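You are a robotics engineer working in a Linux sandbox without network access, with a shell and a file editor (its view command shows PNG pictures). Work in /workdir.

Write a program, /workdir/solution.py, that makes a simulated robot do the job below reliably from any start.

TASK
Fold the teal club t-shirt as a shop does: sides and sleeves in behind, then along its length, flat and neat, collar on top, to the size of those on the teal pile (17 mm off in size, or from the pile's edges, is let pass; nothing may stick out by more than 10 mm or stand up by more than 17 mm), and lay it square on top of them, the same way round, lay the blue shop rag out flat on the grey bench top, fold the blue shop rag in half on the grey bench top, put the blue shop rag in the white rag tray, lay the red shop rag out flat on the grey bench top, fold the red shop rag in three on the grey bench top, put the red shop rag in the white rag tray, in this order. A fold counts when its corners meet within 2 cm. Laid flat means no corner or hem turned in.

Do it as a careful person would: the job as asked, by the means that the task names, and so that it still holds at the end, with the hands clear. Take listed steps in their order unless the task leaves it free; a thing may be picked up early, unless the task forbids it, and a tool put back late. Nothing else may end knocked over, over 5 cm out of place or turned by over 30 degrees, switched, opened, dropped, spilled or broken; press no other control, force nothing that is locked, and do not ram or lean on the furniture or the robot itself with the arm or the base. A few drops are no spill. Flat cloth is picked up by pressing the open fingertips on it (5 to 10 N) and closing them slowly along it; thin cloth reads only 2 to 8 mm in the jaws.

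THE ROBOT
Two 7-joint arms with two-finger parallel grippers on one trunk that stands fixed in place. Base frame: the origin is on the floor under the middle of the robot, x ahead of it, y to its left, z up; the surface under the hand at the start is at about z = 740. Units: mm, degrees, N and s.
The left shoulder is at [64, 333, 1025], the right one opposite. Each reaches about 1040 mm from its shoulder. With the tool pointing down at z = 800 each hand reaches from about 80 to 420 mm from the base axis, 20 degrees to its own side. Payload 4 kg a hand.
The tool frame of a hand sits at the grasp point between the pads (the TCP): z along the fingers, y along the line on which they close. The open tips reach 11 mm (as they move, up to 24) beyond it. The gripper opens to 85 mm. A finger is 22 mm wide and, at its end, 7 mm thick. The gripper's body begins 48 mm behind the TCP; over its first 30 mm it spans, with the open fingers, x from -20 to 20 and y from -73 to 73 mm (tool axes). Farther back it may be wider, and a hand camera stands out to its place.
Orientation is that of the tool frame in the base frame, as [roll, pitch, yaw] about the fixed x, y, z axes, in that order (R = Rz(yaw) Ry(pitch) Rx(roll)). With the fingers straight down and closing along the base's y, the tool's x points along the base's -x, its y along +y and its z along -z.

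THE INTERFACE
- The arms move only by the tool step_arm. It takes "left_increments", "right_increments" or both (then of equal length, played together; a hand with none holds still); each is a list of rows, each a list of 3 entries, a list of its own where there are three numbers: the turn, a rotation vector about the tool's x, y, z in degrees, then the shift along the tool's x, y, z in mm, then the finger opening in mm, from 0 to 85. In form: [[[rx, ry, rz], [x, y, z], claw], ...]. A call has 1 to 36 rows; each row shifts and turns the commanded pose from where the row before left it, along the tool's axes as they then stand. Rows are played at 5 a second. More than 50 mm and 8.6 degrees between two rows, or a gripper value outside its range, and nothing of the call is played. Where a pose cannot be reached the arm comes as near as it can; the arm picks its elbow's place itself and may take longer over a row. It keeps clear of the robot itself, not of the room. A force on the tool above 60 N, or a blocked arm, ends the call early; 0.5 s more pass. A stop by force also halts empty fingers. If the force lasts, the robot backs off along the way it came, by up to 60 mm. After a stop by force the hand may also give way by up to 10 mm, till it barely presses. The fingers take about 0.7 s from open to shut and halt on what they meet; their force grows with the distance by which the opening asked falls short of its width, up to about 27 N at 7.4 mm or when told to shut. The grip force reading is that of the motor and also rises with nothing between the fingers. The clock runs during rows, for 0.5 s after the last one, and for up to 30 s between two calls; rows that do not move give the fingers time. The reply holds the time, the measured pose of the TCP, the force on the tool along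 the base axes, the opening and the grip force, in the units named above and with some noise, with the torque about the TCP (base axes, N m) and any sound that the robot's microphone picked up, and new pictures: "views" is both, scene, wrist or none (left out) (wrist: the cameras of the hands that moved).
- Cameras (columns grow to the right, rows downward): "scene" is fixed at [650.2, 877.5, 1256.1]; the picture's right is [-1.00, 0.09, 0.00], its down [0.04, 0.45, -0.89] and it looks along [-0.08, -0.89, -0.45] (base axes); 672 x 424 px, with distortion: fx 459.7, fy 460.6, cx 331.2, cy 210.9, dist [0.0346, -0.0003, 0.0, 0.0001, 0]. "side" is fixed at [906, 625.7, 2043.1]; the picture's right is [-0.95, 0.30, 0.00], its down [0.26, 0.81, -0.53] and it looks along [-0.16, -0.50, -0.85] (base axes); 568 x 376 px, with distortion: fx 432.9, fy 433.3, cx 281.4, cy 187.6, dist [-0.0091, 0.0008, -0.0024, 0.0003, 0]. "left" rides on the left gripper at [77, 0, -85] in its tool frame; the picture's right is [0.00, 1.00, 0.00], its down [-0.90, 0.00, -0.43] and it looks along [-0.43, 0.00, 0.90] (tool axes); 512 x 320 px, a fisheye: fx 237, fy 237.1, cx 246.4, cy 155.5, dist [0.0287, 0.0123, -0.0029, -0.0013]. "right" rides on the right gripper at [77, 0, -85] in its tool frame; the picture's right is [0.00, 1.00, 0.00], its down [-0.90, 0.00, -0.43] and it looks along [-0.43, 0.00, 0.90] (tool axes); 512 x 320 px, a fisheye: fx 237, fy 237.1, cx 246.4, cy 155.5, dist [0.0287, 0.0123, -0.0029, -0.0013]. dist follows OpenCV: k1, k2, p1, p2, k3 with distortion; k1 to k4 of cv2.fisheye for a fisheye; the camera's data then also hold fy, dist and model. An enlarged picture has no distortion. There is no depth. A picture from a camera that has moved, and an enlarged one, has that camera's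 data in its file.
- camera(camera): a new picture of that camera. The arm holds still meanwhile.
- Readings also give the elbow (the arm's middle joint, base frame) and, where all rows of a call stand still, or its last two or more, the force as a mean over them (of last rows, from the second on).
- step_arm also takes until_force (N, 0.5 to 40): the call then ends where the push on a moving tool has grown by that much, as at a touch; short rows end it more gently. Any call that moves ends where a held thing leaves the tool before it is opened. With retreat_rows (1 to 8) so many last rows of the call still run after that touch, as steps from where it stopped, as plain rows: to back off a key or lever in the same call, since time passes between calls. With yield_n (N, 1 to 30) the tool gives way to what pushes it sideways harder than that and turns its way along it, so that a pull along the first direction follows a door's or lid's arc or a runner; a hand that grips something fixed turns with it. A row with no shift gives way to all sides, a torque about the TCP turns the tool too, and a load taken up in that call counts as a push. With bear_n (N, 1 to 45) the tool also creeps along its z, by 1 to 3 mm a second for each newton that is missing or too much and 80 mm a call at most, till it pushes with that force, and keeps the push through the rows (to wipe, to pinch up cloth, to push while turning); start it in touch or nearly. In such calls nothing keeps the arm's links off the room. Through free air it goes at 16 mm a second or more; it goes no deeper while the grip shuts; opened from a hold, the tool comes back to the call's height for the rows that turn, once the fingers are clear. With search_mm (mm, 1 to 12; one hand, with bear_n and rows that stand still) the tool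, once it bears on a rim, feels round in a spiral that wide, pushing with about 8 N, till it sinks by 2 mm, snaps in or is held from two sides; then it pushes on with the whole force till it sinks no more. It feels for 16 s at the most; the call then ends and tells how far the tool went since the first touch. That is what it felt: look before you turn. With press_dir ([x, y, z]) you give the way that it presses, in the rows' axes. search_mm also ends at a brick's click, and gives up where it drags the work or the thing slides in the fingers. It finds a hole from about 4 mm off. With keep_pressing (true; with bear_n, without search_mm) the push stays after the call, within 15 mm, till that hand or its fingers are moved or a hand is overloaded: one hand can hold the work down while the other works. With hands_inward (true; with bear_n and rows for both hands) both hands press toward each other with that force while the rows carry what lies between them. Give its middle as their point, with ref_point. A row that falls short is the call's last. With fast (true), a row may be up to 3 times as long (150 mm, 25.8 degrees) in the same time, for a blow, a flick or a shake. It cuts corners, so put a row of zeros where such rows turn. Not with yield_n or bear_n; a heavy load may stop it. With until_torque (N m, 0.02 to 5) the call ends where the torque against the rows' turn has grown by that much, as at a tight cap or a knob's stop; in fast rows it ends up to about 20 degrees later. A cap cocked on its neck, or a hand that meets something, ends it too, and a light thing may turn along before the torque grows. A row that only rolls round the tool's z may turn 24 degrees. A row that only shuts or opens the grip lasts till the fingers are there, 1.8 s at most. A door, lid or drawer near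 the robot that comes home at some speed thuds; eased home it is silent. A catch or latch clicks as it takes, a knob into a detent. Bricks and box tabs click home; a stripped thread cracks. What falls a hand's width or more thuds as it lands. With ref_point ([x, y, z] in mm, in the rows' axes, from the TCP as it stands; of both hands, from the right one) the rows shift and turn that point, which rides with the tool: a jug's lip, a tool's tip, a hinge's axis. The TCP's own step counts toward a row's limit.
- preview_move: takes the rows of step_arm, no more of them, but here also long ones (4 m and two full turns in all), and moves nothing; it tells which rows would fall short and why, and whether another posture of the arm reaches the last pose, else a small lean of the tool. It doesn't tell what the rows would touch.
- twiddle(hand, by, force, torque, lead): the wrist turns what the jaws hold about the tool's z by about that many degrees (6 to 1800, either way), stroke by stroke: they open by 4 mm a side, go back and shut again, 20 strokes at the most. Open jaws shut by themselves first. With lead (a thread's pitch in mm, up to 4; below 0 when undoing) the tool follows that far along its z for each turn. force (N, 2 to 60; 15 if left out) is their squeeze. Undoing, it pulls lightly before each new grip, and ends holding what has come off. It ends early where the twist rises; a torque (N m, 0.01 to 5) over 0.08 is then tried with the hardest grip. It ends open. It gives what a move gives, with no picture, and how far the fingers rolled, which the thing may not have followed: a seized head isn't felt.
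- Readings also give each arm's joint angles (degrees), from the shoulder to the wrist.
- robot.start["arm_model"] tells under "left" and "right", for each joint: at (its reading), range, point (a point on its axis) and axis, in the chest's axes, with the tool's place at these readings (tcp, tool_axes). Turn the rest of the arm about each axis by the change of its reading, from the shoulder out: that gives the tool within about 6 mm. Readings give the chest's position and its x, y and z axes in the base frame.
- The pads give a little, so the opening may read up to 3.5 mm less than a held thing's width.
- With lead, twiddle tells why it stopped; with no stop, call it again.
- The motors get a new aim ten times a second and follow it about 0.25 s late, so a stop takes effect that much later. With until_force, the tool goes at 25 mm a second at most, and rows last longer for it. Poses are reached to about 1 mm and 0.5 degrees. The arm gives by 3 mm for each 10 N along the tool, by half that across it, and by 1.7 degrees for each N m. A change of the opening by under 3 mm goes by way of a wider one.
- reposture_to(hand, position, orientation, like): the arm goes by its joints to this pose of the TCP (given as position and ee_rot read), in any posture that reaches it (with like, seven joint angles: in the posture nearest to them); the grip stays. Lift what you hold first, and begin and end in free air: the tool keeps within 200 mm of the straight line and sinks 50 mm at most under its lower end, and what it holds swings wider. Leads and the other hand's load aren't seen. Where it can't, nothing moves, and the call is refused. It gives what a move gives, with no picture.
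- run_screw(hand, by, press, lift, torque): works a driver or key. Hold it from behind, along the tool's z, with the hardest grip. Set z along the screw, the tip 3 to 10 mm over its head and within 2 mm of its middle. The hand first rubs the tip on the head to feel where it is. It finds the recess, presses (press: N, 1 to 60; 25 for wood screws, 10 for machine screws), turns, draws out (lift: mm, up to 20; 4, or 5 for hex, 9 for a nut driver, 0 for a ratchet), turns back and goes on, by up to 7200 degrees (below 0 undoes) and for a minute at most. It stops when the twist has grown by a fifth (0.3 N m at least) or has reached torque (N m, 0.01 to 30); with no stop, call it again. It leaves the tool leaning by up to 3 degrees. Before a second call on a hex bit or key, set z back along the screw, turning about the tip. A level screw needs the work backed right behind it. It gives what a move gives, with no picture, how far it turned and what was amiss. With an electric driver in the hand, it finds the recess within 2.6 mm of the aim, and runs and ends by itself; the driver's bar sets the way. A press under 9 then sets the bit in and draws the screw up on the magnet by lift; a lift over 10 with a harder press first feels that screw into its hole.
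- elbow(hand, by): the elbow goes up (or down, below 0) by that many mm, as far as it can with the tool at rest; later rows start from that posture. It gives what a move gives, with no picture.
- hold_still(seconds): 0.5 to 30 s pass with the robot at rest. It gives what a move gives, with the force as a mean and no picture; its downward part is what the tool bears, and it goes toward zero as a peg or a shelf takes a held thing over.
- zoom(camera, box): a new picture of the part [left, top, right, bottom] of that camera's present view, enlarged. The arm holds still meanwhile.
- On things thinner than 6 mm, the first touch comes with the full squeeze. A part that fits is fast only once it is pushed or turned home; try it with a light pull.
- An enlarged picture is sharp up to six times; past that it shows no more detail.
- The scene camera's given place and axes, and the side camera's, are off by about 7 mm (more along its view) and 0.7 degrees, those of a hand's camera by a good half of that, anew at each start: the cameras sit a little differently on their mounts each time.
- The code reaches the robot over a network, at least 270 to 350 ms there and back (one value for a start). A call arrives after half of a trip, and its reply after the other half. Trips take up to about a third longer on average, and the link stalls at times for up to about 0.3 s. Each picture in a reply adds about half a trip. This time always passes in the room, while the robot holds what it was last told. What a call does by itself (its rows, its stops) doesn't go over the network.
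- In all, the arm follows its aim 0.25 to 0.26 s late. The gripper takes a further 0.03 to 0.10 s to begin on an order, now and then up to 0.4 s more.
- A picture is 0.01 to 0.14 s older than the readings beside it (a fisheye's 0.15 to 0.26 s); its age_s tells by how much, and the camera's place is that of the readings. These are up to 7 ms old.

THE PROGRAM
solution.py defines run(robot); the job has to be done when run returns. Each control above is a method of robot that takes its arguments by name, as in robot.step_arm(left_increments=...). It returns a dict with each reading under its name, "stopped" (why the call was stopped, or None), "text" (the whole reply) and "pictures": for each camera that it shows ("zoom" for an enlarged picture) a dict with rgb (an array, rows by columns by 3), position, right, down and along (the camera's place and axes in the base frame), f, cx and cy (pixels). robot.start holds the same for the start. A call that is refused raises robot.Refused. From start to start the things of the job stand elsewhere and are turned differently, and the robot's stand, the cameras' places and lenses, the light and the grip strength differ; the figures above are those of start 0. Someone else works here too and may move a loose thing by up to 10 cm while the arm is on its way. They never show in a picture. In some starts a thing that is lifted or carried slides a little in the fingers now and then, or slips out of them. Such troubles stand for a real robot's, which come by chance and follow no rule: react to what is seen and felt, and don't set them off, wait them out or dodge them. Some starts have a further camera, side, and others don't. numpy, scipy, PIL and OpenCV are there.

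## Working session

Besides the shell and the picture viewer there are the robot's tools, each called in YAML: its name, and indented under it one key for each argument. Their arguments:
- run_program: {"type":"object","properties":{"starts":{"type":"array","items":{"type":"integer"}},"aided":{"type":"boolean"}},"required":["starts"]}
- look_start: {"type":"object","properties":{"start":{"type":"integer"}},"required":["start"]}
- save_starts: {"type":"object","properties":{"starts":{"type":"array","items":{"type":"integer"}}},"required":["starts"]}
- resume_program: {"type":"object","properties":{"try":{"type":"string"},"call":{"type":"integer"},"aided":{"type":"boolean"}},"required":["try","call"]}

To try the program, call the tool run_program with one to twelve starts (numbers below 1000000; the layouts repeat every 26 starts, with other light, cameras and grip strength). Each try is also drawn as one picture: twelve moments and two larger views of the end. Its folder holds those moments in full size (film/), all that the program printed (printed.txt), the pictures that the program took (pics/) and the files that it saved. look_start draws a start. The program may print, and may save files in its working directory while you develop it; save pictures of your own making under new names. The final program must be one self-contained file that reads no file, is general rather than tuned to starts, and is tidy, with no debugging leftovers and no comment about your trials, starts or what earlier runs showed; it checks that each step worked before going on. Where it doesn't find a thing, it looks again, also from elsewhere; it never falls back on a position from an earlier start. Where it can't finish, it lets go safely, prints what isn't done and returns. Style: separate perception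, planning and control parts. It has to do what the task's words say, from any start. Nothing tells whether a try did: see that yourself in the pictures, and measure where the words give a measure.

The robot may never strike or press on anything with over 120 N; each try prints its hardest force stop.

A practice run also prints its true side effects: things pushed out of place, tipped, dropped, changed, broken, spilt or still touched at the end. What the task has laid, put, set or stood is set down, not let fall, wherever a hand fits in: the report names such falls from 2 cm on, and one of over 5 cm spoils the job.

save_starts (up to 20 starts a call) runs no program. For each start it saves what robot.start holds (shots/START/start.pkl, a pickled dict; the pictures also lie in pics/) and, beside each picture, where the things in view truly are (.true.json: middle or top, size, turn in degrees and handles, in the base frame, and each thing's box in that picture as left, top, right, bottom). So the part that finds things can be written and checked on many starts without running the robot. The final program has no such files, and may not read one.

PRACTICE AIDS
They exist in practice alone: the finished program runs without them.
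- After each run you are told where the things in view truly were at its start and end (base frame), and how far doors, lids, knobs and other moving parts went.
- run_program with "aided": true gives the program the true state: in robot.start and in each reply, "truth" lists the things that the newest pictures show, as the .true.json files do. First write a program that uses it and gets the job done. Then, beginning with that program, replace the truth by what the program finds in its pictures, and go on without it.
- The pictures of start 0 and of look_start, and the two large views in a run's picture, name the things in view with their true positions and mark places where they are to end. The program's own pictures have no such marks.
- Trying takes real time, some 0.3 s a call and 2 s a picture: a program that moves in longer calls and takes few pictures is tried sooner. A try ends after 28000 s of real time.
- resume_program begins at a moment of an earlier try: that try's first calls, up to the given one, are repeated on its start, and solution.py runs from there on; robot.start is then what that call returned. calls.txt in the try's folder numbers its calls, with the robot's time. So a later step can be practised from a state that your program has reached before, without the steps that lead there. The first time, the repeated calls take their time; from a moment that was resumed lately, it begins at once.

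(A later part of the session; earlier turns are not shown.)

```bash
cd /workdir; cat fin/a_head.py fin/e_see.py fin/f_fit.py
```

```text
"""Folds the t-shirt onto its pile, then the blue rag and the red rag into their tray.

Each cloth is lifted and laid out with both hands till it is seen to be flat, then folded and put
away. Every step is checked in the pictures of the hands' cameras, and done over if it went wrong.
Lengths are in mm and angles in degrees, in the robot's base frame.
"""

import contextlib
import copy
import functools
import itertools
import math

import cv2
import numpy as np
from scipy import ndimage
from scipy.optimize import least_squares, minimize
from scipy.spatial.transform import Rotation

HANDS = ("left", "right")
OTHER = {"left": "right", "right": "left"}
SIDE = {"left": 1.0, "right": -1.0}
BENCH = 740.0
TRAY_SIZE = (330.0, 200.0)
TRAY_FLOOR = BENCH + 4
TRAY_RIM = BENCH + 28
PILE_SIZE = (217.0, 179.0)  # as its top shows from above
PILE_TOP = BENCH + 40
CLOTHS = {"teal": "t-shirt", "blue": "blue rag", "red": "red rag"}


class Trouble(Exception):
    """A step could not be carried out."""


class NoWay(Trouble):
    """The arms cannot make a move; nothing was done."""


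class Lost(Trouble):
    """A thing is nowhere to be seen."""


class Slip(Trouble):
    """The fingers did not get the cloth, or lost it."""


class Miss(Slip):
    """A pinch that has to be exact did not take at these grips; the cloth has not been lifted."""

    def __init__(self, indices):
        super().__init__("the fingers did not get the fold")
        self.indices = indices


class Untidy(Trouble):
    """A cloth did not come to lie as it should; undo is the move that takes it up again."""

    def __init__(self, flaw, undo):
        super().__init__(flaw)
        self.undo = undo


# Pictures in which nothing can be made out end in a failed lookup or fit.
MISHAPS = (Trouble, IndexError, ValueError)


def unit(v):
    v = np.asarray(v, float)
    return v / max(np.linalg.norm(v), 1e-9)


def length(v):
    return float(np.linalg.norm(v))


def heading(v):
    return math.degrees(math.atan2(v[1], v[0]))


def direction(degrees):
    return np.array([math.cos(math.radians(degrees)), math.sin(math.radians(degrees))])


def left_of(v):
    return np.array([-v[1], v[0]])


def rotated(points, degrees):
    axis = direction(degrees)
    return np.asarray(points, float) @ np.array([axis, left_of(axis)])


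def wrap(degrees, period=360.0):
    return (degrees + period / 2) % period - period / 2


# ======================================================================================
# Perception: things on the bench
# ======================================================================================

class Box:
    """A rectangle on the bench: its middle, the way its length points, its length and width."""

    def __init__(self, centre, axis, size):
        self.centre, self.axis, self.size = np.array(centre, float), unit(axis), np.array(size, float)

    @classmethod
    def around(cls, points, hint):
        """The least rectangle round the points, with the axis that lies nearest to hint."""
        centre, size, angle = cv2.minAreaRect(np.asarray(points, np.float32))
        quarters = round(wrap(heading(hint) - angle) / 90)
        return cls(centre, direction(angle + 90 * quarters), size[::-1] if quarters % 2 else size)

    def at(self, along, across):
        return self.centre + along * self.axis + across * left_of(self.axis)

    def local(self, places):
        return (np.asarray(places) - self.centre) @ np.array([self.axis, left_of(self.axis)]).T

    def outline(self, margin=0.0):
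        half = self.size / 2 + margin
        return np.array([self.at(*(half * signs)) for signs in ((1, 1), (1, -1), (-1, -1), (-1, 1))])

    def reaching(self, points):
        """This box with the end that its axis points to moved out to the farthest of these points."""
        more = self.local(points)[:, 0].max() - self.size[0] / 2
        return Box(self.at(more / 2, 0), self.axis, self.size + (more, 0))

    def overhang(self, points):
        """How far points reach beyond the ends and beyond the sides."""
        return np.abs(self.local(points)).max(0) - self.size / 2

    def distance(self, places):
        return np.linalg.norm(np.maximum(np.abs(self.local(places)) - self.size / 2, 0), axis=-1)


class Sight:
    """Pictures merged into one top view of colours, measured against the bench's colour."""

    def __init__(self, grid, z, views):
        self.grid, self.z = grid, z
        self.colours = np.zeros(grid.shape + (3,), np.float32)
        self.merit = np.zeros(grid.shape)
        self.slant = np.zeros(grid.shape + (2,))
        for view in views:
            self.add(view)

    def add(self, view):
        image, seen = view.top(self.grid, self.z)
        colours = log_colours(image, 1.0 / self.grid.cell + 0.2) - (0, *view.bench_colour)
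        bare = seen & (np.abs(colours[..., 1:]) < 0.05).all(-1)
        colours[..., 0] -= np.median(colours[..., 0][bare]) if bare.any() else 4.7
        height = view.place[2] - self.z
        slant = (view.place[:2] - self.grid.places()) / height
        merit = seen * view.focal[0] / height / (1 + (slant ** 2).sum(-1))
        better = merit > self.merit
        self.colours[better], self.merit[better], self.slant[better] = colours[better], merit[better], slant[better]

    def taken_by(self, box, top):
        """Where the pictures show a box of this height."""
        places = self.grid.places()
        return (box.distance(places) < 14) | (box.distance(places + self.slant * (top - self.z)) < 6)

    def tint(self, name):
        bright, red, blue = np.moveaxis(self.colours, -1, 0)
        return (self.merit > 0) & {
            "teal": (red < -0.22) & (blue < -0.6 * red) & (blue > -0.2),
            "blue": (blue > 0.2) & (red < 0) & (blue > -0.9 * red),
            "red": (red > 0.42) & (blue > -0.2) & (blue < 0.04),
            "pink": (red > 0.13) & (red < 0.65) & (blue > 0.035) & (blue < 0.2),
            "bench": (np.abs(red) < 0.045) & (np.abs(blue) < 0.1)}[name]

    def cloths(self, colour, least, without=False):
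        """The patches of this colour, with their prints, of at least so many square mm; largest first."""
        mask = self.tint(colour)
        if colour == "teal":
            near = ndimage.distance_transform_edt(~mask) * self.grid.cell < 22
            printed = self.tint("pink") | ((self.colours[..., 0] > 0.4) & ndimage.binary_erosion(
                near, iterations=round(22 / self.grid.cell)))
            mask |= near & printed
        mask = ndimage.binary_opening(ndimage.binary_closing(mask) & ~np.asarray(without))
        labels, count = ndimage.label(mask)
        found = [ndimage.binary_fill_holes(labels == 1 + i) for i, size in enumerate(np.bincount(labels.ravel())[1:])
                 if size * self.grid.cell ** 2 > least / 2]
        return sorted((m for m in found if self.area(m) > least), key=self.area, reverse=True)

    def area(self, mask):
        return mask.sum() * self.grid.cell ** 2

    def cut_off(self, mask):
        """The places at which a patch runs out of what was seen."""
        unseen = ndimage.binary_dilation(self.merit == 0, iterations=3, border_value=1)
        return self.grid.points(mask & unseen)


def bench_colour(view):
    image, seen = view.top(Grid((250, -400), (750, 400), 4.0), BENCH)
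    tints = log_colours(image)[seen][:, 1:]
    usual = np.median(tints, axis=0)
    return np.median(tints[(np.abs(tints - usual) < 0.08).all(-1)], axis=0)


def bench_end(sight, side):
    """The first edge, going out to one side, that runs straight along the whole bench."""
    grid = sight.grid
    places = grid.places()
    things = sight.tint("teal") | sight.tint("blue") | sight.tint("red") | (sight.merit == 0)
    band = (places[..., 0] > 220) & ~ndimage.binary_dilation(things, iterations=6)
    steps = ndimage.gaussian_filter(sight.colours, (2, 1, 0), (0, 1, 0)) * (1, 4, 4)
    columns = np.flatnonzero((band.sum(0) * grid.cell > 150) & (side * places[0, :, 1] > 400))[::-side]
    strength = np.array([length(np.median(steps[band[:, c], c], axis=0)) for c in columns])
    first = np.flatnonzero(strength > 0.35 * strength.max())[0]
    return places[0, columns[first + strength[first:first + 3].argmax()], 1]


def find_pile(sight, near=None):
    """The top shirt of the pile, its axis pointing to the collar; None if it isn't in view."""
    pink = sight.tint("pink")
    best, found = 0.0, None
    for mask in sight.cloths("teal", 20000):
        points, flower = sight.grid.points(mask), sight.grid.points(mask & pink)
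        if sight.area(mask & pink) < 1200:
            continue
        box = Box.around(points, points.mean(0) - flower.mean(0))
        filled = sight.area(mask) / box.size.prod()
        if filled > best and (near is None or length(box.centre - near) < 160):
            best, found = filled, box
    return found


def find_tray(sight, wall):
    """The tray's rim, in a top view at the rim's height; wall is where that view leaves the bench."""
    grid = sight.grid
    bright, red, _ = np.moveaxis(sight.colours, -1, 0)
    places = grid.places()
    known = (sight.merit > 0) & (places[..., 0] > 200) & (places[..., 1] > wall)
    covered = ndimage.binary_dilation(sight.tint("red") | sight.tint("blue") | sight.tint("teal"), iterations=3)
    known &= ~covered
    white = known * (np.clip(red / 0.08, 0, 1) + np.clip(bright / 0.3, 0, 1) - 0.9).astype(np.float32)
    slopes = [known * ndimage.gaussian_filter(bright, 1.5 / grid.cell, order) / grid.cell for order in ((1, 0), (0, 1))]
    stamp = Grid((-210, -210), (210, 210), grid.cell)
    tries = []
    for angle in range(0, 180, 4):
        shape = stamp.fill(Box((0, 0), direction(angle), TRAY_SIZE).outline()).astype(np.float32)
        score = cv2.filter2D(white, -1, shape / shape.sum(), borderType=cv2.BORDER_CONSTANT)
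        tries.append((score.max(), *grid.place(np.unravel_index(score.argmax(), score.shape)), angle))
    score, *rough = max(tries)
    if score < 0.1 * max(1 - covered[grid.fill(Box(rough[:2], direction(rough[2]), TRAY_SIZE).outline())].mean(), 0.4):
        return None

    def edge(guess):
        box = Box(guess[:2], direction(guess[2]), TRAY_SIZE)
        corners, total = box.outline(), 0.0
        for a, b in zip(corners, np.roll(corners, 1, 0)):
            along, out = np.linspace(a, b, 40), unit((a + b) / 2 - box.centre)
            total += np.clip(out[0] * grid.read(slopes[0], along) + out[1] * grid.read(slopes[1], along),
                             -0.02, 0.05).mean()
        return total

    for steps in ((4, 4, 1.5), (1, 1, 0.4)):
        rough = max((rough + np.multiply(k, steps) for k in itertools.product(range(-3, 4), repeat=3)), key=edge)
    return Box(rough[:2], direction(rough[2]), TRAY_SIZE)


# ======================================================================================
# Perception: how a cloth lies
# ======================================================================================
# A pattern is a cloth's outline when it lies flat. The shirt's points are (down from
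# the collar, across from the middle); a rag's are measured from its middle.

SHIRT_HALF = [(14, 0), (11, 28), (0, 51), (9, 60), (45, 138), (110, 249), (189, 194), (163, 153), (178, 158), (431, 157)]
SHIRT = np.array(SHIRT_HALF + [(down, -across) for down, across in SHIRT_HALF[:0:-1]], float)
SHIRT_LENGTH = SHIRT[:, 0].max()
RAG_SIDE = 272.0
SHARP_CORNER = 13.5  # the most that a flat corner seems to lack
RAG = RAG_SIDE / 2 * np.array([(1, 1), (1, -1), (-1, -1), (-1, 1)], float)


class Lie:
    """A pattern on the bench; with a crease (bearing, offset), what lies beyond that line is folded over."""

    def __init__(self, pattern, x, y, angle, *crease):
        self.pattern, self.origin, self.angle = pattern, np.array([x, y], float), angle
        self.normal, self.offset = (direction(crease[0]), crease[1]) if crease else (np.zeros(2), 1e4)
        self.creased = bool(crease)
        self.score = 0.0

    def spread(self, points):
        return self.origin + rotated(points, self.angle)

    def beyond(self, places):
        return (places - self.origin) @ self.normal - self.offset

    def mirror(self, places):
        return places - 2 * self.beyond(places)[..., None] * self.normal

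    def over(self, point):
        return self.beyond(self.spread(point)) > 0

    def at(self, point):
        place = self.spread(point)
        return self.mirror(place) if self.over(point) else place

    def way(self, point, vector):
        """The direction on the bench that a direction of the pattern takes at a point."""
        return unit(self.at(np.add(point, unit(vector))) - self.at(point))

    def clearance(self, point):
        """How far a point keeps from the other layer."""
        if not self.creased:
            return 1e3
        twin = self.mirror(self.spread(point))
        return -cv2.pointPolygonTest(self.spread(self.pattern).astype(np.float32), tuple(twin), True)

    def shadow(self, grid):
        outline = self.spread(self.pattern)
        if not self.creased:
            return grid.fill(outline)
        kept = Box(self.origin + self.normal * (self.offset - 400), self.normal, (800, 1600))
        return (grid.fill(outline) | grid.fill(self.mirror(outline))) & grid.fill(kept.outline())


class Corner:
    """A square corner of an outline: its tip, the ways that its two sides take, and how far these run straight."""

    def __init__(self, tip, ways, runs, flaw):
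        self.tip, self.ways, self.runs, self.flaw = tip, ways, runs, flaw
        self.outward = -unit(ways[0] + ways[1])


class Shape:
    """A cloth's outline as seen from above."""

    def __init__(self, sight, mask):
        self.sight, self.grid, self.mask = sight, sight.grid, mask
        self.points = self.grid.points(mask)
        self.centre = self.points.mean(0)
        self.area = sight.area(mask)
        self.printed = sight.area(mask & sight.tint("pink")) > 150
        depth = ndimage.distance_transform_edt(mask) - ndimage.distance_transform_edt(~mask)
        self.depth = (depth - 0.5 * np.sign(depth)) * self.grid.cell
        self.middle = self.grid.place(np.unravel_index(depth.argmax(), depth.shape))
        cells = max(cv2.findContours(mask.astype(np.uint8), cv2.RETR_EXTERNAL, cv2.CHAIN_APPROX_NONE)[0], key=len)
        rim = self.grid.place(cells[:, 0, ::-1])
        way = np.concatenate([[0], np.cumsum(np.linalg.norm(np.diff(rim, axis=0), axis=1))])
        self.rim = np.stack([np.interp(np.arange(0, way[-1], 2.0), way, rim[:, i]) for i in range(2)], -1)

    def inside(self, places):
        """How far places lie within the outline."""
        return self.grid.read(self.depth, np.reshape(places, (-1, 2))).reshape(np.shape(places)[:-1])

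    def outward(self, place, radius=30.0):
        near = self.points[np.linalg.norm(self.points - place, axis=1) < radius]
        return unit(place - near.mean(0)) if len(near) else unit(place - self.centre)

    def tip(self, place, outward, radius):
        """The point near a place that stands out farthest in a direction."""
        gaps = np.linalg.norm(self.rim - place, axis=1)
        near = self.rim[gaps <= max(radius, gaps.min())]
        return near[(near @ outward).argmax()]

    def edge(self, place, outward, reach):
        """Where the outline crosses a line through a place."""
        line = place + np.arange(reach, -reach, -1.0)[:, None] * outward
        within = np.flatnonzero(self.inside(line) > 0)
        return line[within[0]] if len(within) else self.tip(place, outward, 0)

    def bluntness(self, tip):
        """How much cloth lies round a tip, against what lies round a square corner."""
        return np.count_nonzero(np.linalg.norm(self.points - tip, axis=1) < 26) * self.grid.cell ** 2 / (math.pi * 26 ** 2 / 4)

    def side(self, index, sense):
        """The line that the outline follows from one of its points on, how far it strays from it, and how far it runs."""
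        ahead = self.rim[(index + sense * np.arange(5, 150)) % len(self.rim)]
        middle = ahead[:22].mean(0)
        way = np.linalg.svd(ahead[:22] - middle)[2][0]
        way *= np.sign(way @ (ahead[21] - ahead[0]))
        count = 12
        while count < len(ahead) - 1 and np.abs((ahead[:count] - ahead[0]) @ left_of(unit(ahead[count] - ahead[0]))).max() < 6:
            count += 1
        return middle, way, np.abs((ahead[:22] - middle) @ left_of(way)).max(), length(ahead[count - 5] - self.rim[index])

    def corners(self):
        """The outline's square corners."""
        before, after = np.roll(self.rim, 20, 0), np.roll(self.rim, -20, 0)
        middles = (before + after) / 2
        height = np.linalg.norm(self.rim - middles, axis=1) * (self.inside(middles) > 0)
        found = []
        for i in np.flatnonzero((height == ndimage.maximum_filter1d(height, 31, mode="wrap")) & (height > 16)):
            points, ways, strays, runs = zip(self.side(i, 1), self.side(i, -1))
            askew = abs(abs(wrap(heading(ways[0]) - heading(ways[1]))) - 90)
            if askew < 22:
                meeting = points[0] + ways[0] * np.linalg.solve(np.array(ways).T, points[1] - points[0])[0]
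                missing = max(-self.inside(meeting) - 3, 0)
                if missing < 9 and max(strays) < 5:
                    tip = self.tip(meeting, -unit(ways[0] + ways[1]), 15)
                    found.append(Corner(tip, ways, runs, askew + 2 * missing + 3 * max(strays)))
        return found

    def box(self, hint):
        """The rectangle along which most of the outline runs, with the axis that lies nearest to hint."""
        box = Box.around(self.rim, hint)
        for _ in range(2):
            shares, sides, slopes = np.linspace(-0.35, 0.35, 15), [], []
            for quarter in range(4):
                out = direction(heading(box.axis) + 90 * quarter)
                half, along = box.size[quarter % 2] / 2, shares * box.size[1 - quarter % 2]
                reach = [(self.edge(box.centre + half * out + s * left_of(out), out, 45) - box.centre) @ out for s in along]
                sides.append(np.median(reach))
                slopes.append(np.polyfit(along, reach, 1)[0])
            turn = -math.degrees(np.average(slopes, weights=box.size[[1, 0, 1, 0]] ** 2))
            box = Box(box.at((sides[0] - sides[2]) / 2, (sides[1] - sides[3]) / 2), rotated(box.axis, turn),
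                      (sides[0] + sides[2], sides[1] + sides[3]))
        return box

    def straight_sides(self):
        """Bearings and places of the longest straight sides of the convex hull."""
        hull = cv2.approxPolyDP(cv2.convexHull(self.rim.astype(np.float32)), 9, True)[:, 0].astype(float)
        sides = sorted(zip(hull, np.roll(hull, 1, 0)), key=lambda side: -length(side[0] - side[1]))[:4]
        normals = [left_of(unit(a - b)) for a, b in sides]
        return [(heading(n * np.sign(n @ (a - self.centre))), (a + b) / 2) for n, (a, b) in zip(normals, sides)]

    def refit(self, pattern, *guesses, count=1):
        """The lie that covers this outline best, found from the best few of these guesses."""
        grid = Grid.around(self.rim, 60, 3.0)
        mask = self.inside(grid.places()) > 0

        def misfit(values):
            shadow = Lie(pattern, *values).shadow(grid)
            return -np.count_nonzero(shadow & mask) / np.count_nonzero(shadow | mask)

        tries = []
        for guess in sorted(guesses, key=misfit)[:count]:
            steps = np.diag([10.0, 10.0, 4.0, 4.0, 10.0][:len(guess)])
            tries.append(minimize(misfit, guess, method="Nelder-Mead", options={
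                "initial_simplex": np.vstack([guess, guess + steps]), "xatol": 0.4, "fatol": 1e-3}))
        best = min(tries, key=lambda result: result.fun)
        lie = Lie(pattern, *best.x)
        lie.score = -best.fun
        return lie

    def shirt_lies(self):
        """The flat shirt and the shirt with one crease that cover this outline best."""
        pattern, angles = SHIRT, range(0, 360, 8)
        stamp = Grid.around([(0, 0)], np.linalg.norm(pattern, axis=1).max() + 8, 8.0)
        stamps = [stamp.fill(rotated(pattern, angle)).astype(np.float32) for angle in angles]
        middle = np.argwhere(stamps[0]).mean(0)
        flat = [np.array([*(self.centre - rotated(stamp.place(middle), angle)), angle]) for angle in angles]
        creased = []
        wide = Grid.around(self.centre, 600, 8.0)
        for bearing, place in self.straight_sides():
            normal = direction(bearing)
            places = wide.places()
            places -= 2 * np.maximum((places - place) @ normal, 0)[..., None] * normal
            unfolded = (self.inside(places) > 0).astype(np.float32)
            for angle, shape in zip(angles, stamps):
                cover = cv2.filter2D(unfolded, -1, shape, borderType=cv2.BORDER_CONSTANT)
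                origin = wide.place(np.unravel_index(cover.argmax(), cover.shape))
                creased.append(np.array([*origin, angle, bearing, (place - origin) @ normal]))
        return self.refit(pattern, *flat, count=3), self.refit(pattern, *creased, count=8)


def farthest_tips(shape, place, count=4):
    """The outline's tips that lie farthest from a place, well apart from each other."""
    tips = []
    for point in shape.rim[np.argsort(-np.linalg.norm(shape.rim - place, axis=1))]:
        if len(tips) < count and all(length(point - tip) > 70 for tip in tips):
            tips.append(point)
    return tips


def two_ends(shape):
    first = farthest_tips(shape, shape.centre, 1)[0]
    second = farthest_tips(shape, first, 1)[0]
    return farthest_tips(shape, second, 1)[0], second


def third_tip(shape, a, b):
    """The point of the outline that lies farthest from the line through two others."""
    return shape.rim[np.abs((shape.rim - a) @ left_of(unit(b - a))).argmax()]


def is_free(shape, lie, point):
    """Whether a point of the pattern's outline shows where it should, clear of the other layer."""
    return lie.clearance(point) > 12 and abs(shape.inside(lie.at(point))) < 28


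def showing_hems(shape):
    """The pairs of square corners that are the two ends of a rag's hem, and the way out over it; the clearest first."""
    found = []
    for a, b in itertools.combinations(shape.corners(), 2):
        line, span = unit(b.tip - a.tip), length(b.tip - a.tip)
        out = left_of(line) * np.sign(left_of(line) @ a.outward)
        askew = max(abs(wrap(heading(a.outward) - heading(out - line))), abs(wrap(heading(b.outward) - heading(out + line))))
        if RAG_SIDE - 40 < span < RAG_SIDE + 16 and askew < 24 and max(a.flaw, b.flaw) < 24:
            doubt = a.flaw + b.flaw + 0.5 * askew + 0.4 * abs(span - RAG_SIDE) + 0.1 * abs(wrap(heading(out), 180))
            found.append((doubt, a, b, out))
    return [entry[1:] for entry in sorted(found, key=lambda entry: entry[0])]


def spread_corners(shape):
    """The flaw, place and direction of each corner of a rag that shows at about its full size, else nothing."""
    box = shape.box((1, 0))
    if shape.area < 0.92 * RAG_SIDE ** 2 or np.abs(box.size - RAG_SIDE).max() > 20:
        return []
    ways = [unit(place - box.centre) for place in box.outline()]
    tips = [shape.tip(place, way, 40) for place, way in zip(box.outline(), ways)]
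    flaws = [25 * max(shape.bluntness(tip) - 1.15, 0) - shape.inside(place) for tip, place in zip(tips, box.outline())]
    return list(zip(flaws, tips, ways))


def lies_flat(shape, corners, leeway):
    """Whether a rag shows at its full size, with four sharp corners."""
    return (shape.area > 0.96 * RAG_SIDE ** 2 - 200 * leeway and shape.box((1, 0)).size.min() > RAG_SIDE - 8 - leeway / 2
            and max(flaw for flaw, _, _ in corners) < SHARP_CORNER + leeway)
```

```bash
cd /workdir; cat fin/g_plan.py fin/h_moves.py
```

```text
# ======================================================================================
# Planning: room, grips and postures
# ======================================================================================

class Room:
    """What the arms and the cloths have to keep clear of."""

    NEAR, FAR, STAND_TOP = 200.0, 990.0, 900.0

    def __init__(self):
        self.right, self.left = -490.0, 500.0
        self.pile = self.tray = None
        self.cloths = {}

    def arm_gap(self, balls):
        """How far rows of balls keep from the walls, the robot's stand, the bench and what stands on it."""
        x, y, z = np.moveaxis(balls, -1, 0)
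        under = z - BALL_RADII * (np.arange(len(BALL_RADII)) < len(BALL_RADII) - 1)
        gaps = [y - BALL_RADII - self.right - 12, self.FAR - x - BALL_RADII, under[..., :-1] - BENCH - 4,
                np.maximum(x - self.NEAR + 15, z - self.STAND_TOP) - BALL_RADII]
        if self.pile:
            gaps.append(np.maximum(self.pile.distance(balls[..., :2]) - BALL_RADII - 12, under - PILE_TOP - 3))
        if self.tray:
            off_rim = np.abs((np.abs(self.tray.local(balls[..., :2])) - self.tray.size / 2 + 2).max(-1))
            gaps.append(np.maximum(off_rim - BALL_RADII, under - TRAY_RIM - 6))
        return min(gap.min() for gap in gaps)

    def finger_gap(self, spots, floor):
        """How far fingertips at these places keep from the tray's rim and from the sides of the pile."""
        off_rim = np.abs((np.abs(self.tray.local(spots)) - self.tray.size / 2 + 2).max(-1)).min() - 2
        return math.inf if floor >= PILE_TOP else min(off_rim, self.pile.distance(spots).min() - 6)

    def floor_at(self, place):
        """The height of what lies under a place."""
        if self.pile.distance(place) == 0:
            return PILE_TOP
        return TRAY_FLOOR if self.tray.distance(place) == 0 else BENCH

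    def space(self, cloth):
        """A function that tells how far places lie from the bench's edges and from the other things."""
        grid = Grid((100, -760), (1100, 860), 8.0)
        places = grid.places()
        x, y = np.moveaxis(places, -1, 0)
        free = (x > self.NEAR) & (x < self.FAR) & (y > self.right) & (y < self.left)
        for box in (self.pile, self.tray):
            free &= box.distance(places) > 0
        for other, shape in self.cloths.items():
            if other != cloth:
                free &= shape.inside(places) < 0
        field = grid.cell * (ndimage.distance_transform_edt(free) - ndimage.distance_transform_edt(~free))
        return lambda spots: grid.read(field, spots)

    def placings(self, cloth, footprint, bearings, bother):
        """Places, bearings and costs for a footprint (points along and across the bearing); the best first.

        bother(places, bearing) adds what else speaks against them.
        """
        space = self.space(cloth)
        places = Grid((220, -500), (900, 700), 20.0).places().reshape(-1, 2)
        found = []
        for bearing in bearings:
            crowding = np.maximum(28 - space(places[:, None] + rotated(footprint, bearing)), 0)
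            costs = 4 * crowding.max(1) + 8 * crowding.mean(1) + bother(places, bearing)
            found += [(costs[i], bearing, places[i]) for i in np.argsort(costs)[:40]]
        given = []
        for cost, bearing, place in sorted(found, key=lambda entry: entry[0]):
            if not any(abs(wrap(bearing - b)) < 20 and length(place - p) < 50 for b, p in given):
                given.append((bearing, place))
                yield place, bearing, cost


class Grip:
    """Where and how to pinch cloth.

    The fingers come down round spot and close along outward, or up to play degrees off it. The hand
    slides meanwhile, so that the inner finger may stay put, and dip lowers the outer one. spare is the
    cloth beyond the pinch, and fuss the cost of closing askew. The jaws should then read between least
    and most; a grip that is exact is not tried again on the spot.
    """

    def __init__(self, spot, outward, opening, spare, play=30, fuss=18, floor=BENCH, slide=0.0, dip=0.0, press=7.0,
                 least=1.85, most=math.inf, exact=False):
        self.spot, self.outward, self.opening, self.spare = np.asarray(spot, float), unit(outward), opening, spare
        self.play, self.fuss, self.floor, self.dip, self.press = play, fuss, floor, dip, press
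        self.least, self.most, self.exact = least, most, exact
        self.slide = -slide * opening / 2 * self.outward
        self.held = self.spot + self.slide
        self.edge = self.held + self.outward * spare

    @classmethod
    def across(cls, edge, outward, opening, depth, **options):
        """Rolls an edge up against the outer finger; the inner one comes down so deep within the cloth."""
        grip = cls(edge - unit(outward) * (depth - opening / 2), outward, opening, depth - 4, **options)
        grip.edge = np.asarray(edge, float)
        return grip


class Stop:
    """A moment of a move: where the fingertips are, by how much the cloth has turned, and how far it is turned over."""

    def __init__(self, places, heights, turn=0.0, pace=45.0, lean=(0.0, 0.0), over=0.0):
        self.places = np.reshape(places, (-1, 2))
        self.heights = np.broadcast_to(heights, len(self.places))
        self.turn, self.pace, self.lean, self.over = turn, pace, np.asarray(lean), over


class Move:
    """Grips, the stops that they go through, and how they let go.

    At the end the held edges face along ways, and the fingers open and go on that way by stroke, rising
    a little. With unroll, they first draw the edge back out. result is where the cloth should then lie.
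    """

    def __init__(self, grips, stops, ways, stroke, unroll=False, result=None, opening=20.0, rise=1.0, slack=0.0):
        self.grips, self.stops, self.stroke, self.unroll = grips, stops, stroke, unroll
        self.result, self.rise, self.slack = result, rise, slack
        self.ways = np.broadcast_to(ways, (len(grips), 2))
        self.back = (max(grip.spare for grip in grips) + 10) * unroll
        self.opening = self.back + 4 if unroll else opening

    def spanning(self, span):
        """The stops for hands that took the cloth so far apart and leave it a little slack."""
        stops = [copy.copy(stop) for stop in self.stops]
        for stop in stops:
            apart = unit(stop.places[0] - stop.places[1]) * (span - self.slack)
            stop.places = stop.places.mean(0) + np.outer((0.5, -0.5), apart)
        return stops

    def finger_gap(self, room):
        """How far the fingers keep from the tray and the pile as they let go."""
        first, last = (-self.back, self.stroke + self.opening) if self.unroll else (
            -self.opening / 2, self.stroke + self.opening / 2)
        end = self.stops[-1]
        return min(room.finger_gap(finger_track(place, way, first, last), end.heights[0])
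                   for place, way in zip(end.places, self.ways))


def finger_track(place, way, first, last):
    """Points of the patch that fingers cover, from first to last along a way."""
    along, across = np.meshgrid(np.linspace(first - 7, last + 7, 15), (-11, 0, 11))
    return place + along[..., None] * way + across[..., None] * left_of(way)


class Stance:
    """A hand over a grip, turned to a yaw and tilted about the line on which it closes."""

    HOVER = 9.0

    def __init__(self, hand, arm, room, grip, yaw, tilt):
        self.hand, self.arm, self.room, self.grip, self.known = hand, arm, room, grip, {}
        self.askew = wrap(yaw + 90 - heading(grip.outward), 180)
        height = grip.floor + self.HOVER + 11 * abs(math.sin(math.radians(tilt)))
        self.pose = tool_at((*grip.spot, height), yaw, tilt * direction(yaw) - grip.dip * grip.outward, fingertips(grip.opening))

    def posture(self, swivel):
        """The arm's joints and balls, or None if it cannot stand so."""
        if swivel not in self.known:
            joints = self.arm.natural(self.pose, swivel)
            balls = None if joints is None else self.arm.balls(joints)
            self.known[swivel] = (joints, balls) if joints is not None and self.room.arm_gap(balls) > 0 else None
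        return self.known[swivel]


class Hold:
    """One hand's way of taking a grip and carrying it through stops; its lean turns with the cloth."""

    def __init__(self, stance, index, stops, lean):
        self.stance, self.index, self.stops, self.lean = stance, index, stops, lean
        self.hand, self.arm, self.grip, self.pinch = stance.hand, stance.arm, stance.grip, stance.pose
        self.traced, self.posture, self.cost = {}, None, 0.0

    def pose(self, stop):
        place, yaw = stop.places[self.index], self.pinch[3] + stop.turn - 2 * stop.over * self.stance.askew
        lean = rotated(self.lean, stop.turn) + stop.lean
        pose = self.arm.posed((*place, stop.heights[self.index]), yaw, lean, fingertips())
        return shifted(pose, up=np.abs(tool_axes(pose)[2, :2]) @ (11, 8))

    def way(self):
        return [shifted(self.pinch, self.grip.held - self.grip.spot, 12)] + [self.pose(stop) for stop in self.stops]

    def hand_balls(self):
        return np.array([pose[:3] + HAND_BALLS @ tool_axes(pose).T for pose in self.way])

    def balls(self, counts, swivel):
        """The arm's balls along the move, or None if it can't be made."""
        if swivel not in self.traced:
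            keys = [self.pinch] + self.way
            poses = [a + (b - a) * k / n for a, b, n in zip(keys, keys[1:], counts) for k in range(1, n + 1)]
            traced = self.arm.trace(self.stance.posture(swivel)[0], poses)
            self.traced[swivel] = traced[1] if traced and self.stance.room.arm_gap(traced[1]) > 0 else None
        return self.traced[swivel]


def hold_choices(hand, arm, room, grips, index, stops):
    """The ways in which a hand may take one of the grips, each with a cost and the elbow's swivel."""
    grip, choices = grips[index], []
    inward = unit(grips[1 - index].held - grip.held) if len(grips) == 2 else np.array([0, -SIDE[hand]])
    for off in (0, grip.play, -grip.play):
        closing = rotated(grip.outward, off)
        if room.finger_gap(finger_track(grip.spot, closing, -grip.opening / 2, grip.opening / 2), grip.floor) < 7:
            continue
        for yaw, tilt in itertools.product(arm.yaws(grip.spot, heading(closing) - 90), (0, 15, -15, 30, -30, 45, -45)):
            stance = Stance(hand, arm, room, grip, yaw, tilt)
            twist = max(abs(yaw + stop.turn - arm.mid_yaw(stop.places[index])) for stop in stops)
            if twist < 185 and 250 < arm.upright(stance.pose)[4] < arm.upper + arm.fore - 14:
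                for lean in (0, 16, 32, 48):
                    hold = Hold(stance, index, stops, lean * inward)
                    cost = (grip.fuss * bool(off) + 0.5 * abs(tilt) + 2 * max(abs(tilt) - 30, 0) + 0.5 * lean
                            + 0.25 * max(twist - 90, 0))
                    choices += [(cost + 0.6 * abs(swivel), hold, swivel) for swivel in (0, 45, -45)]
    return sorted(choices, key=lambda choice: choice[0])[:250]


def plan_holds(arms, resting, room, grips, stops, effort=160):
    """The holds with which the hands can take these grips through these stops, or None.

    resting holds the balls of each arm when it is out of the way.
    """
    tips = [np.array([(*grip.edge, grip.floor) for grip in grips])] * 2
    tips += [np.column_stack([stop.places, stop.heights]) for stop in stops]
    turns = np.abs(np.diff([0, 0] + [stop.turn for stop in stops]))
    counts = [1 + int(max(np.linalg.norm(b - a, axis=1).max() / 70, turn / 20))
              for a, b, turn in zip(tips, tips[1:], turns)]
    teams = []
    for hands in itertools.permutations(HANDS, len(grips)):
        stretch = sum(max(max(length(t[i] - arms[h].shoulder) for t in tips) - 650, 0) for i, h in enumerate(hands))
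        crossed = max(max(SIDE[hands[0]] * (t[-1, 1] - t[0, 1]) for t in tips), 0)
        if stretch < 680 and crossed < 130:
            choices = [hold_choices(h, arms[h], room, grips, i, stops) for i, h in enumerate(hands)]
            teams += [(0.1 * stretch + 0.2 * crossed + sum(c[0] for c in team), team) for team in itertools.product(*choices)]

    @functools.cache
    def can_stand(*stances):
        postures = [stance.posture(swivel) for stance, swivel in stances]
        return all(postures) and (len(postures) == 1 or arms_apart(postures[0][1], postures[1][1]) > 0)

    @functools.cache
    def hands_clear(*holds):
        return len(holds) == 1 or arms_apart(holds[0].hand_balls, holds[1].hand_balls) > 0

    for cost, team in sorted(teams, key=lambda entry: entry[0]):
        holds, balls = [hold for _, hold, _ in team], []
        if (any(hold.traced.get(swivel, True) is None for _, hold, swivel in team)
                or not can_stand(*((hold.stance, swivel) for _, hold, swivel in team)) or not hands_clear(*holds)):
            continue
        for _, hold, swivel in team:
            effort -= 0.01 if swivel in hold.traced else 1
            balls.append(hold.balls(counts, swivel))
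            if balls[-1] is None:
                break
        else:
            if arms_apart(balls[0], balls[1] if len(team) == 2 else resting[OTHER[holds[0].hand]]) > 0:
                for _, hold, swivel in team:
                    hold.posture, hold.cost = hold.stance.posture(swivel)[0], cost
                return holds
        if effort < 0:
            break
    return None


# ======================================================================================
# Planning: the paths of held cloth
# ======================================================================================

def hang_stops(grips, centre, hang, above, turn):
    """Stops that lift held cloth till it hangs free and bring the grips above these places."""
    spots = np.array([grip.held for grip in grips])
    middle, goal = spots.mean(0), above.mean(0)
    start = middle + np.clip(0.6 * (centre - middle), -120, 120)
    start += (np.clip(start, (380, -250), (640, 330)) - start) * 0.6
    stops = [Stop(spots, grips[0].floor + 45), Stop(spots - middle + start, BENCH + hang + 40)]
    steps = 1 + int(abs(turn) / 40)
    for k in range(1, steps + 1):
        share = k / steps
        apart = rotated(spots - middle, share * turn) * (1 - share) + rotated(above - goal, (share - 1) * turn) * share
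        stops.append(Stop(start + (goal - start) * share + apart, BENCH + hang + 40 - 20 * share, share * turn))
    return stops


def lay_stops(ends, bearing, run, turn):
    """Stops that draw hanging cloth out on the bench, toward a bearing, till the grips are at the ends."""
    last = min(70.0, 0.3 * run)
    return [Stop(ends - last * direction(bearing), BENCH + 0.45 * last, turn), Stop(ends, BENCH + 3, turn, pace=25)]


def fold_stops(grips, goals, floor, lean):
    """Stops that turn the held flap over, so that the edge at each grip comes to lie at its goal."""
    held = np.array([grip.edge - grip.outward * grip.spare for grip in grips])
    inward = unit(np.mean(goals, axis=0) - held.mean(0))
    runs = np.array([goal - inward * grip.spare for grip, goal in zip(grips, goals)]) - held
    flaps = np.linalg.norm(runs, axis=1) / 2
    return [Stop(held + along * runs, floor + 3 + up * flaps, pace=25, lean=-share * lean * inward, over=share)
            for along, up, share in ((0.15, 0.42, 0), (0.5, 0.8, 0), (0.78, 0.66, 0.5), (0.94, 0.33, 1), (1, 0, 1))]


def halving_stops(grips, way, hang, back):
    """Stops that lift a ridge till both halves of the cloth hang from it, and draw them down, one on the other."""
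    held, lean, drag = np.array([grip.held for grip in grips]), -30 * way, 35
    touch = held - back * way
    return [Stop(held, BENCH + 0.6 * hang, pace=25), Stop(held, BENCH + hang + 20, pace=25),
            Stop(touch - 45 * way, BENCH + hang + 50, pace=25), Stop(touch, BENCH + hang + 20, pace=15),
            Stop(touch + 0.45 * hang * way, BENCH + 0.92 * hang, pace=15),
            Stop(touch + (0.8 * hang + 0.65 * drag) * way, BENCH + 0.3 * hang, pace=15, lean=lean),
            Stop(touch + (hang + drag) * way, BENCH + 8, pace=15, lean=lean)]


def carrying_stops(grips, lifts, end, way, turn, floor, path):
    """Stops that lift a folded rag by its fold, carry it hanging and lay it down along a way, till the grips are round end.

    lifts are distances back from the grips and heights; path holds distances ahead of end, heights and leans.
    """
    held = np.array([grip.held for grip in grips])
    middle = held.mean(0)
    start, above = middle - lifts[-1][0] * grips[0].outward, end + path[0][0] * way
    stops = [Stop(held - back * grips[0].outward, BENCH + height, pace=25) for back, height in lifts]
    stops += [Stop(start + (above - start) * share + rotated(held - middle, share * turn), floor + path[0][1], share * turn,
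                   pace=25, lean=-share * path[0][2] * way) for share in np.linspace(0, 1, 2 + int(abs(turn) / 30))]
    for ahead, height, lean in path[1:]:
        places = np.maximum(end + ahead * way + rotated(held - middle, turn), (Room.NEAR + 6, -math.inf))
        stops.append(Stop(places, floor + height, turn, pace=14, lean=-lean * way))
    return stops


def transfer_stops(grips, packet, goal, floor, flip=False, lean=0.0):
    """Stops that lift a folded cloth by the edge that its box's axis points to, and lay it into the box goal.

    That edge ends up where the axis of goal points to; with flip, the other face comes up.
    """
    turn = wrap(heading(goal.axis) - heading(packet.axis) + 180 * flip)
    held = np.array([grip.edge - grip.outward * grip.spare for grip in grips])
    middle = held.mean(0)
    ahead = packet.local(middle)[0]
    hang, drag = ahead + packet.size[0] / 2, 8
    high = max(floor, PILE_TOP) + hang + 40
    start, end = middle - 0.8 * hang * packet.axis, goal.at(ahead + goal.size[0] / 2 - packet.size[0] / 2, 0)
    above = end - goal.axis * (hang + drag)
    stops = [Stop(held - back * hang * packet.axis, grips[0].floor + 10 + up * hang, pace=25)
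             for back, up in ((0.15, 0.3), (0.5, 0.72), (0.8, 1.05))]
    for share in np.linspace(0, 1, 2 + int(abs(turn) / 30)):
        places = start + (above - start) * share + rotated(held - middle, share * turn)
        stops.append(Stop(places, high, share * turn, pace=25))
    apart = rotated(held - middle, turn)
    lean = -lean * goal.axis
    stops.append(Stop(above + apart, floor + hang + 14, turn, pace=8, lean=lean))
    stops += [Stop(end + apart - goal.axis * (back * hang + share * drag), floor + 4 + up * hang, turn, pace=15, lean=lean)
              for back, share, up in ((0.85, 1, 0.9), (0.55, 0.6, 0.66), (0.2, 0.2, 0.3), (0, 0, 0))]
    return stops


def camera_poses(arms, sample, outline):
    """Hands and poses from which a hand's camera sees most of an outline; the best first."""
    middle = (outline.min(0) + outline.max(0)) / 2
    found = []
    for hand, height, ahead, turn in itertools.product(HANDS, (400, 490, 580), (-70, -20, 30, 80), (0, 90)):
        yaw = 180 - turn * SIDE[hand]
        place = np.clip(middle + ahead * direction(yaw + 180), (330, -380), (760, 640))
        pose = arms[hand].posed((*place, BENCH + height), yaw, -10 * direction(yaw), CAMERA_ON_TOOL)
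        seen = sample.from_pose(pose).sees(outline, BENCH).mean()
        found.append((600 * (1 - seen) + 0.12 * height + 0.15 * length(place - middle) + 0.25 * turn
                      + 0.5 * length(pose[4:]) + 0.1 * max(-SIDE[hand] * place[1], -60), hand, pose))
    return [(hand, pose) for _, hand, pose in sorted(found, key=lambda entry: entry[0])]


# ======================================================================================
# Planning: grips and moves for the t-shirt and the rags
# ======================================================================================
# Where a move takes edge, that is Shape.edge, or as_planned if the cloth is not yet there.

# The creases lie a little closer than the pile is wide: they round out when the shirt is turned over.
FOLD_WIDTH, FOLD_LENGTH = 170.0, 223.0
FOLD_BULGE, FOLD_TAPER = 3.0, 6.0

# For a rag of two or three layers: how far its top fold is lifted (back, up), where it ends beyond
# the tray's middle, and the way there (ahead, up, lean). Drawn in over the rim, the two halves are
# brushed the right way; of three layers, the lowest is laid down first.
TRAY_PATHS = {
    2: (((37, 70), (93, 137)), 50,
        ((-159, 179, 20), (-159, 128, 20), (-129, 115, 20), (-84, 85, 20), (-45, 45, 24), (0, 8, 24))),
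    3: (((31, 46), (62, 87), (20, 188)), 26,
        ((31, 220, 0), (31, 182, 0), (13, 166, 0), (-98, 110, 12), (-86, 80, 12), (-40, 62, 12), (-11, 35, 25), (0, 8, 25)))}

# Pinches on the top fold of such a rag (opening, depth, dip); after a miss, the next one is tried.
FOLD_PINCHES = {2: ((48, 19, 1.5), (48, 19, 2.7), (48, 19, 0.4), (52, 24, 1.5)),
                3: ((39, 19, 3.0), (39, 19, 1.8), (39, 19, 4.2), (43, 23, 3.0))}


def as_planned(place, _outward, _reach):
    return place


def outline_points(polygon, step=40.0):
    """Points along a polygon's sides."""
    return np.concatenate([np.linspace(a, b, 1 + int(length(b - a) / step), endpoint=False)
                           for a, b in zip(polygon, np.roll(polygon, -1, 0))])


def cover_points(polygon):
    """Points along a polygon's sides, and a few within."""
    rim = outline_points(polygon)
    return np.concatenate([rim, (rim[::3] + rim.mean(0)) / 2])


def within_reach(place):
    return np.clip(place, (270, -420), (790, 560))


def tip_grip(shape, tip, opening=44, **options):
    return Grip.across(tip, shape.outward(tip), opening, opening - 9, play=45, **options)


def top_grips(room, spot):
    """Grips that take the top layer of a cloth, away from its edges."""
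    return [Grip(spot, direction(angle), 46, 23, play=45, floor=room.floor_at(spot)) for angle in (0, 90)]


def shoulder(across):
    """A point on the shirt's shoulder seam."""
    half = np.array(SHIRT_HALF[3:6], float)
    return np.array([np.interp(abs(across), half[:, 1], half[:, 0]), across])


def side_folds(edge, lie, side, crease, outward):
    """The ways to fold one side of the shirt, by its cuff and its hem, in over the line through crease."""
    grips = [Grip.across(edge(lie.spread((down, side * across)), outward, 50), outward, 36, 28, play=25, fuss=fuss)
             for down, across, fuss in ((136, 231, 18), (415, 157, 60))]
    goals = [grip.edge - 2 * ((grip.edge - crease) @ outward + more) * outward
             for grip, more in zip(grips, (FOLD_BULGE, FOLD_BULGE + FOLD_TAPER))]
    for lean in (30, 12):
        yield Move(grips, fold_stops(grips, goals, BENCH + 8, lean), -outward, 22, rise=4)


def hem_folds(edge, strip):
    """The ways to fold the hem of the strip, whose axis points to the collar, up toward the collar."""
    crease = strip.at(strip.size[0] / 2 - FOLD_LENGTH, 0)
    for across, lean in ((62, 30), (62, 12), (72, 12), (72, 0), (48, 12)):
        grips = [Grip.across(edge(strip.at(-strip.size[0] / 2, side * across), -strip.axis, 30), -strip.axis, 40, 32, play=25)
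                 for side in (1, -1)]
        goals = [grip.edge + 2 * ((crease - grip.edge) @ strip.axis - 2 * FOLD_BULGE) * strip.axis for grip in grips]
        yield Move(grips, fold_stops(grips, goals, BENCH + 8, lean), strip.axis, 20)


def packet_grips(edge, packet):
    """Grips on the fold that the folded shirt's axis points to."""
    return [Grip.across(edge(packet.at(packet.size[0] / 2, across), packet.axis, 25), packet.axis, 44, 34, play=20)
            for across in (54, -54)]


def pile_transfers(edge, packet, pile):
    """The ways to lift the folded shirt by its fold and lay it on the pile, turned over."""
    grips, goal = packet_grips(edge, packet), Box(pile.at(-3, 0), -pile.axis, packet.size)
    for lean in (25, 12, 0, -15, -30):
        yield Move(grips, transfer_stops(grips, packet, goal, PILE_TOP + 6, True, lean), goal.axis, 30, result=goal, opening=30)


def rag_grip(shape, place, out, reach, play):
    return Grip.across(shape.edge(place, out, reach), out, 44, 34, play=play)


def corner_grip(shape, corner, out):
    """A grip near a square corner, on the side that faces out."""
    toward = min(corner.ways, key=lambda way: abs(way @ out))
    return rag_grip(shape, corner.tip + 14 * toward, out, 15, 20)


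def hem_grip(shape, corner, side, distance):
    """A grip on one of a corner's sides."""
    way = corner.ways[side]
    return rag_grip(shape, corner.tip + distance * way, left_of(way) * np.sign(left_of(way) @ corner.outward), 20, 30)


def box_hems(shape, corners):
    """For each hem of a rag that lies spread out: the worse flaw of its corners, two grips and the way out."""
    box = shape.box((1, 0))
    for out in (box.axis, -box.axis, left_of(box.axis), -left_of(box.axis)):
        places = [box.centre + RAG_SIDE / 2 * out + side * (RAG_SIDE / 2 - 16) * left_of(out) for side in (1, -1)]
        yield max(flaw for flaw, _, way in corners if way @ out > 0), [rag_grip(shape, p, out, 20, 20) for p in places], out


def rag_folds(shape, box, layers):
    """The ways to pinch up a ridge across a flat rag and lay it over, so that the side its box's axis points to is on top."""
    along = box.size[0] * (0.5 - {2: 0.5, 3: 0.3125}[layers])
    spots = [shape.edge(box.at(along, 0) + side * box.size[1] / 2, side, 25) - 13 * side
             for side in (left_of(box.axis), -left_of(box.axis))]
    grips = [Grip(spot, box.axis, 42, 21, play=10, exact=True) for spot in spots]
    if layers == 2:
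        paths = [halving_stops(grips, -box.axis, RAG_SIDE / 2 - grips[0].spare, back) for back in (10, 90)]
    else:
        run = box.size[0] / 2 + along + 13 - grips[0].spare
        paths = [fold_stops(grips, [spot - run * box.axis for spot in spots], BENCH + 6, 30)]
    size = np.array([RAG_SIDE / layers, RAG_SIDE])
    for stops in paths:
        folded = Box(stops[-1].places.mean(0) + (size[0] / 2 - 15) * box.axis, box.axis, size)
        yield Move(grips, stops, -box.axis, 16, result=folded, rise=4)


def tray_transfers(edge, box, layers, tray, floor, misses=(0, 0)):
    """The ways to take a folded rag by its top fold and lay it in the tray; misses counts those at each grip."""
    out, (lifts, beyond, path) = -box.axis, TRAY_PATHS[layers]
    pinches = [FOLD_PINCHES[layers][count % len(FOLD_PINCHES[layers])] for count in misses]
    for across, aside in ((122, 0), (114, 0), (114, 12)):
        grips = [Grip.across(edge(box.at(-box.size[0] / 2, side * across), out, 25), out, opening, depth, play=10, slide=1,
                             dip=dip, press=8, most=6 if layers == 3 and max(misses) < 2 else math.inf, exact=True)
                 for side, (opening, depth, dip) in zip((1, -1), pinches)]
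        for way in sorted((left_of(tray.axis), -left_of(tray.axis)), key=lambda way: -way @ out):
            goal = Box(tray.centre + aside * tray.axis * np.sign(tray.axis[1]), -way, box.size)
            stops = carrying_stops(grips, lifts, goal.centre + beyond * way, way, wrap(heading(way) - heading(out)), floor, path)
            yield Move(grips, stops, way, 16, result=goal, rise=4, slack=2.5)
```

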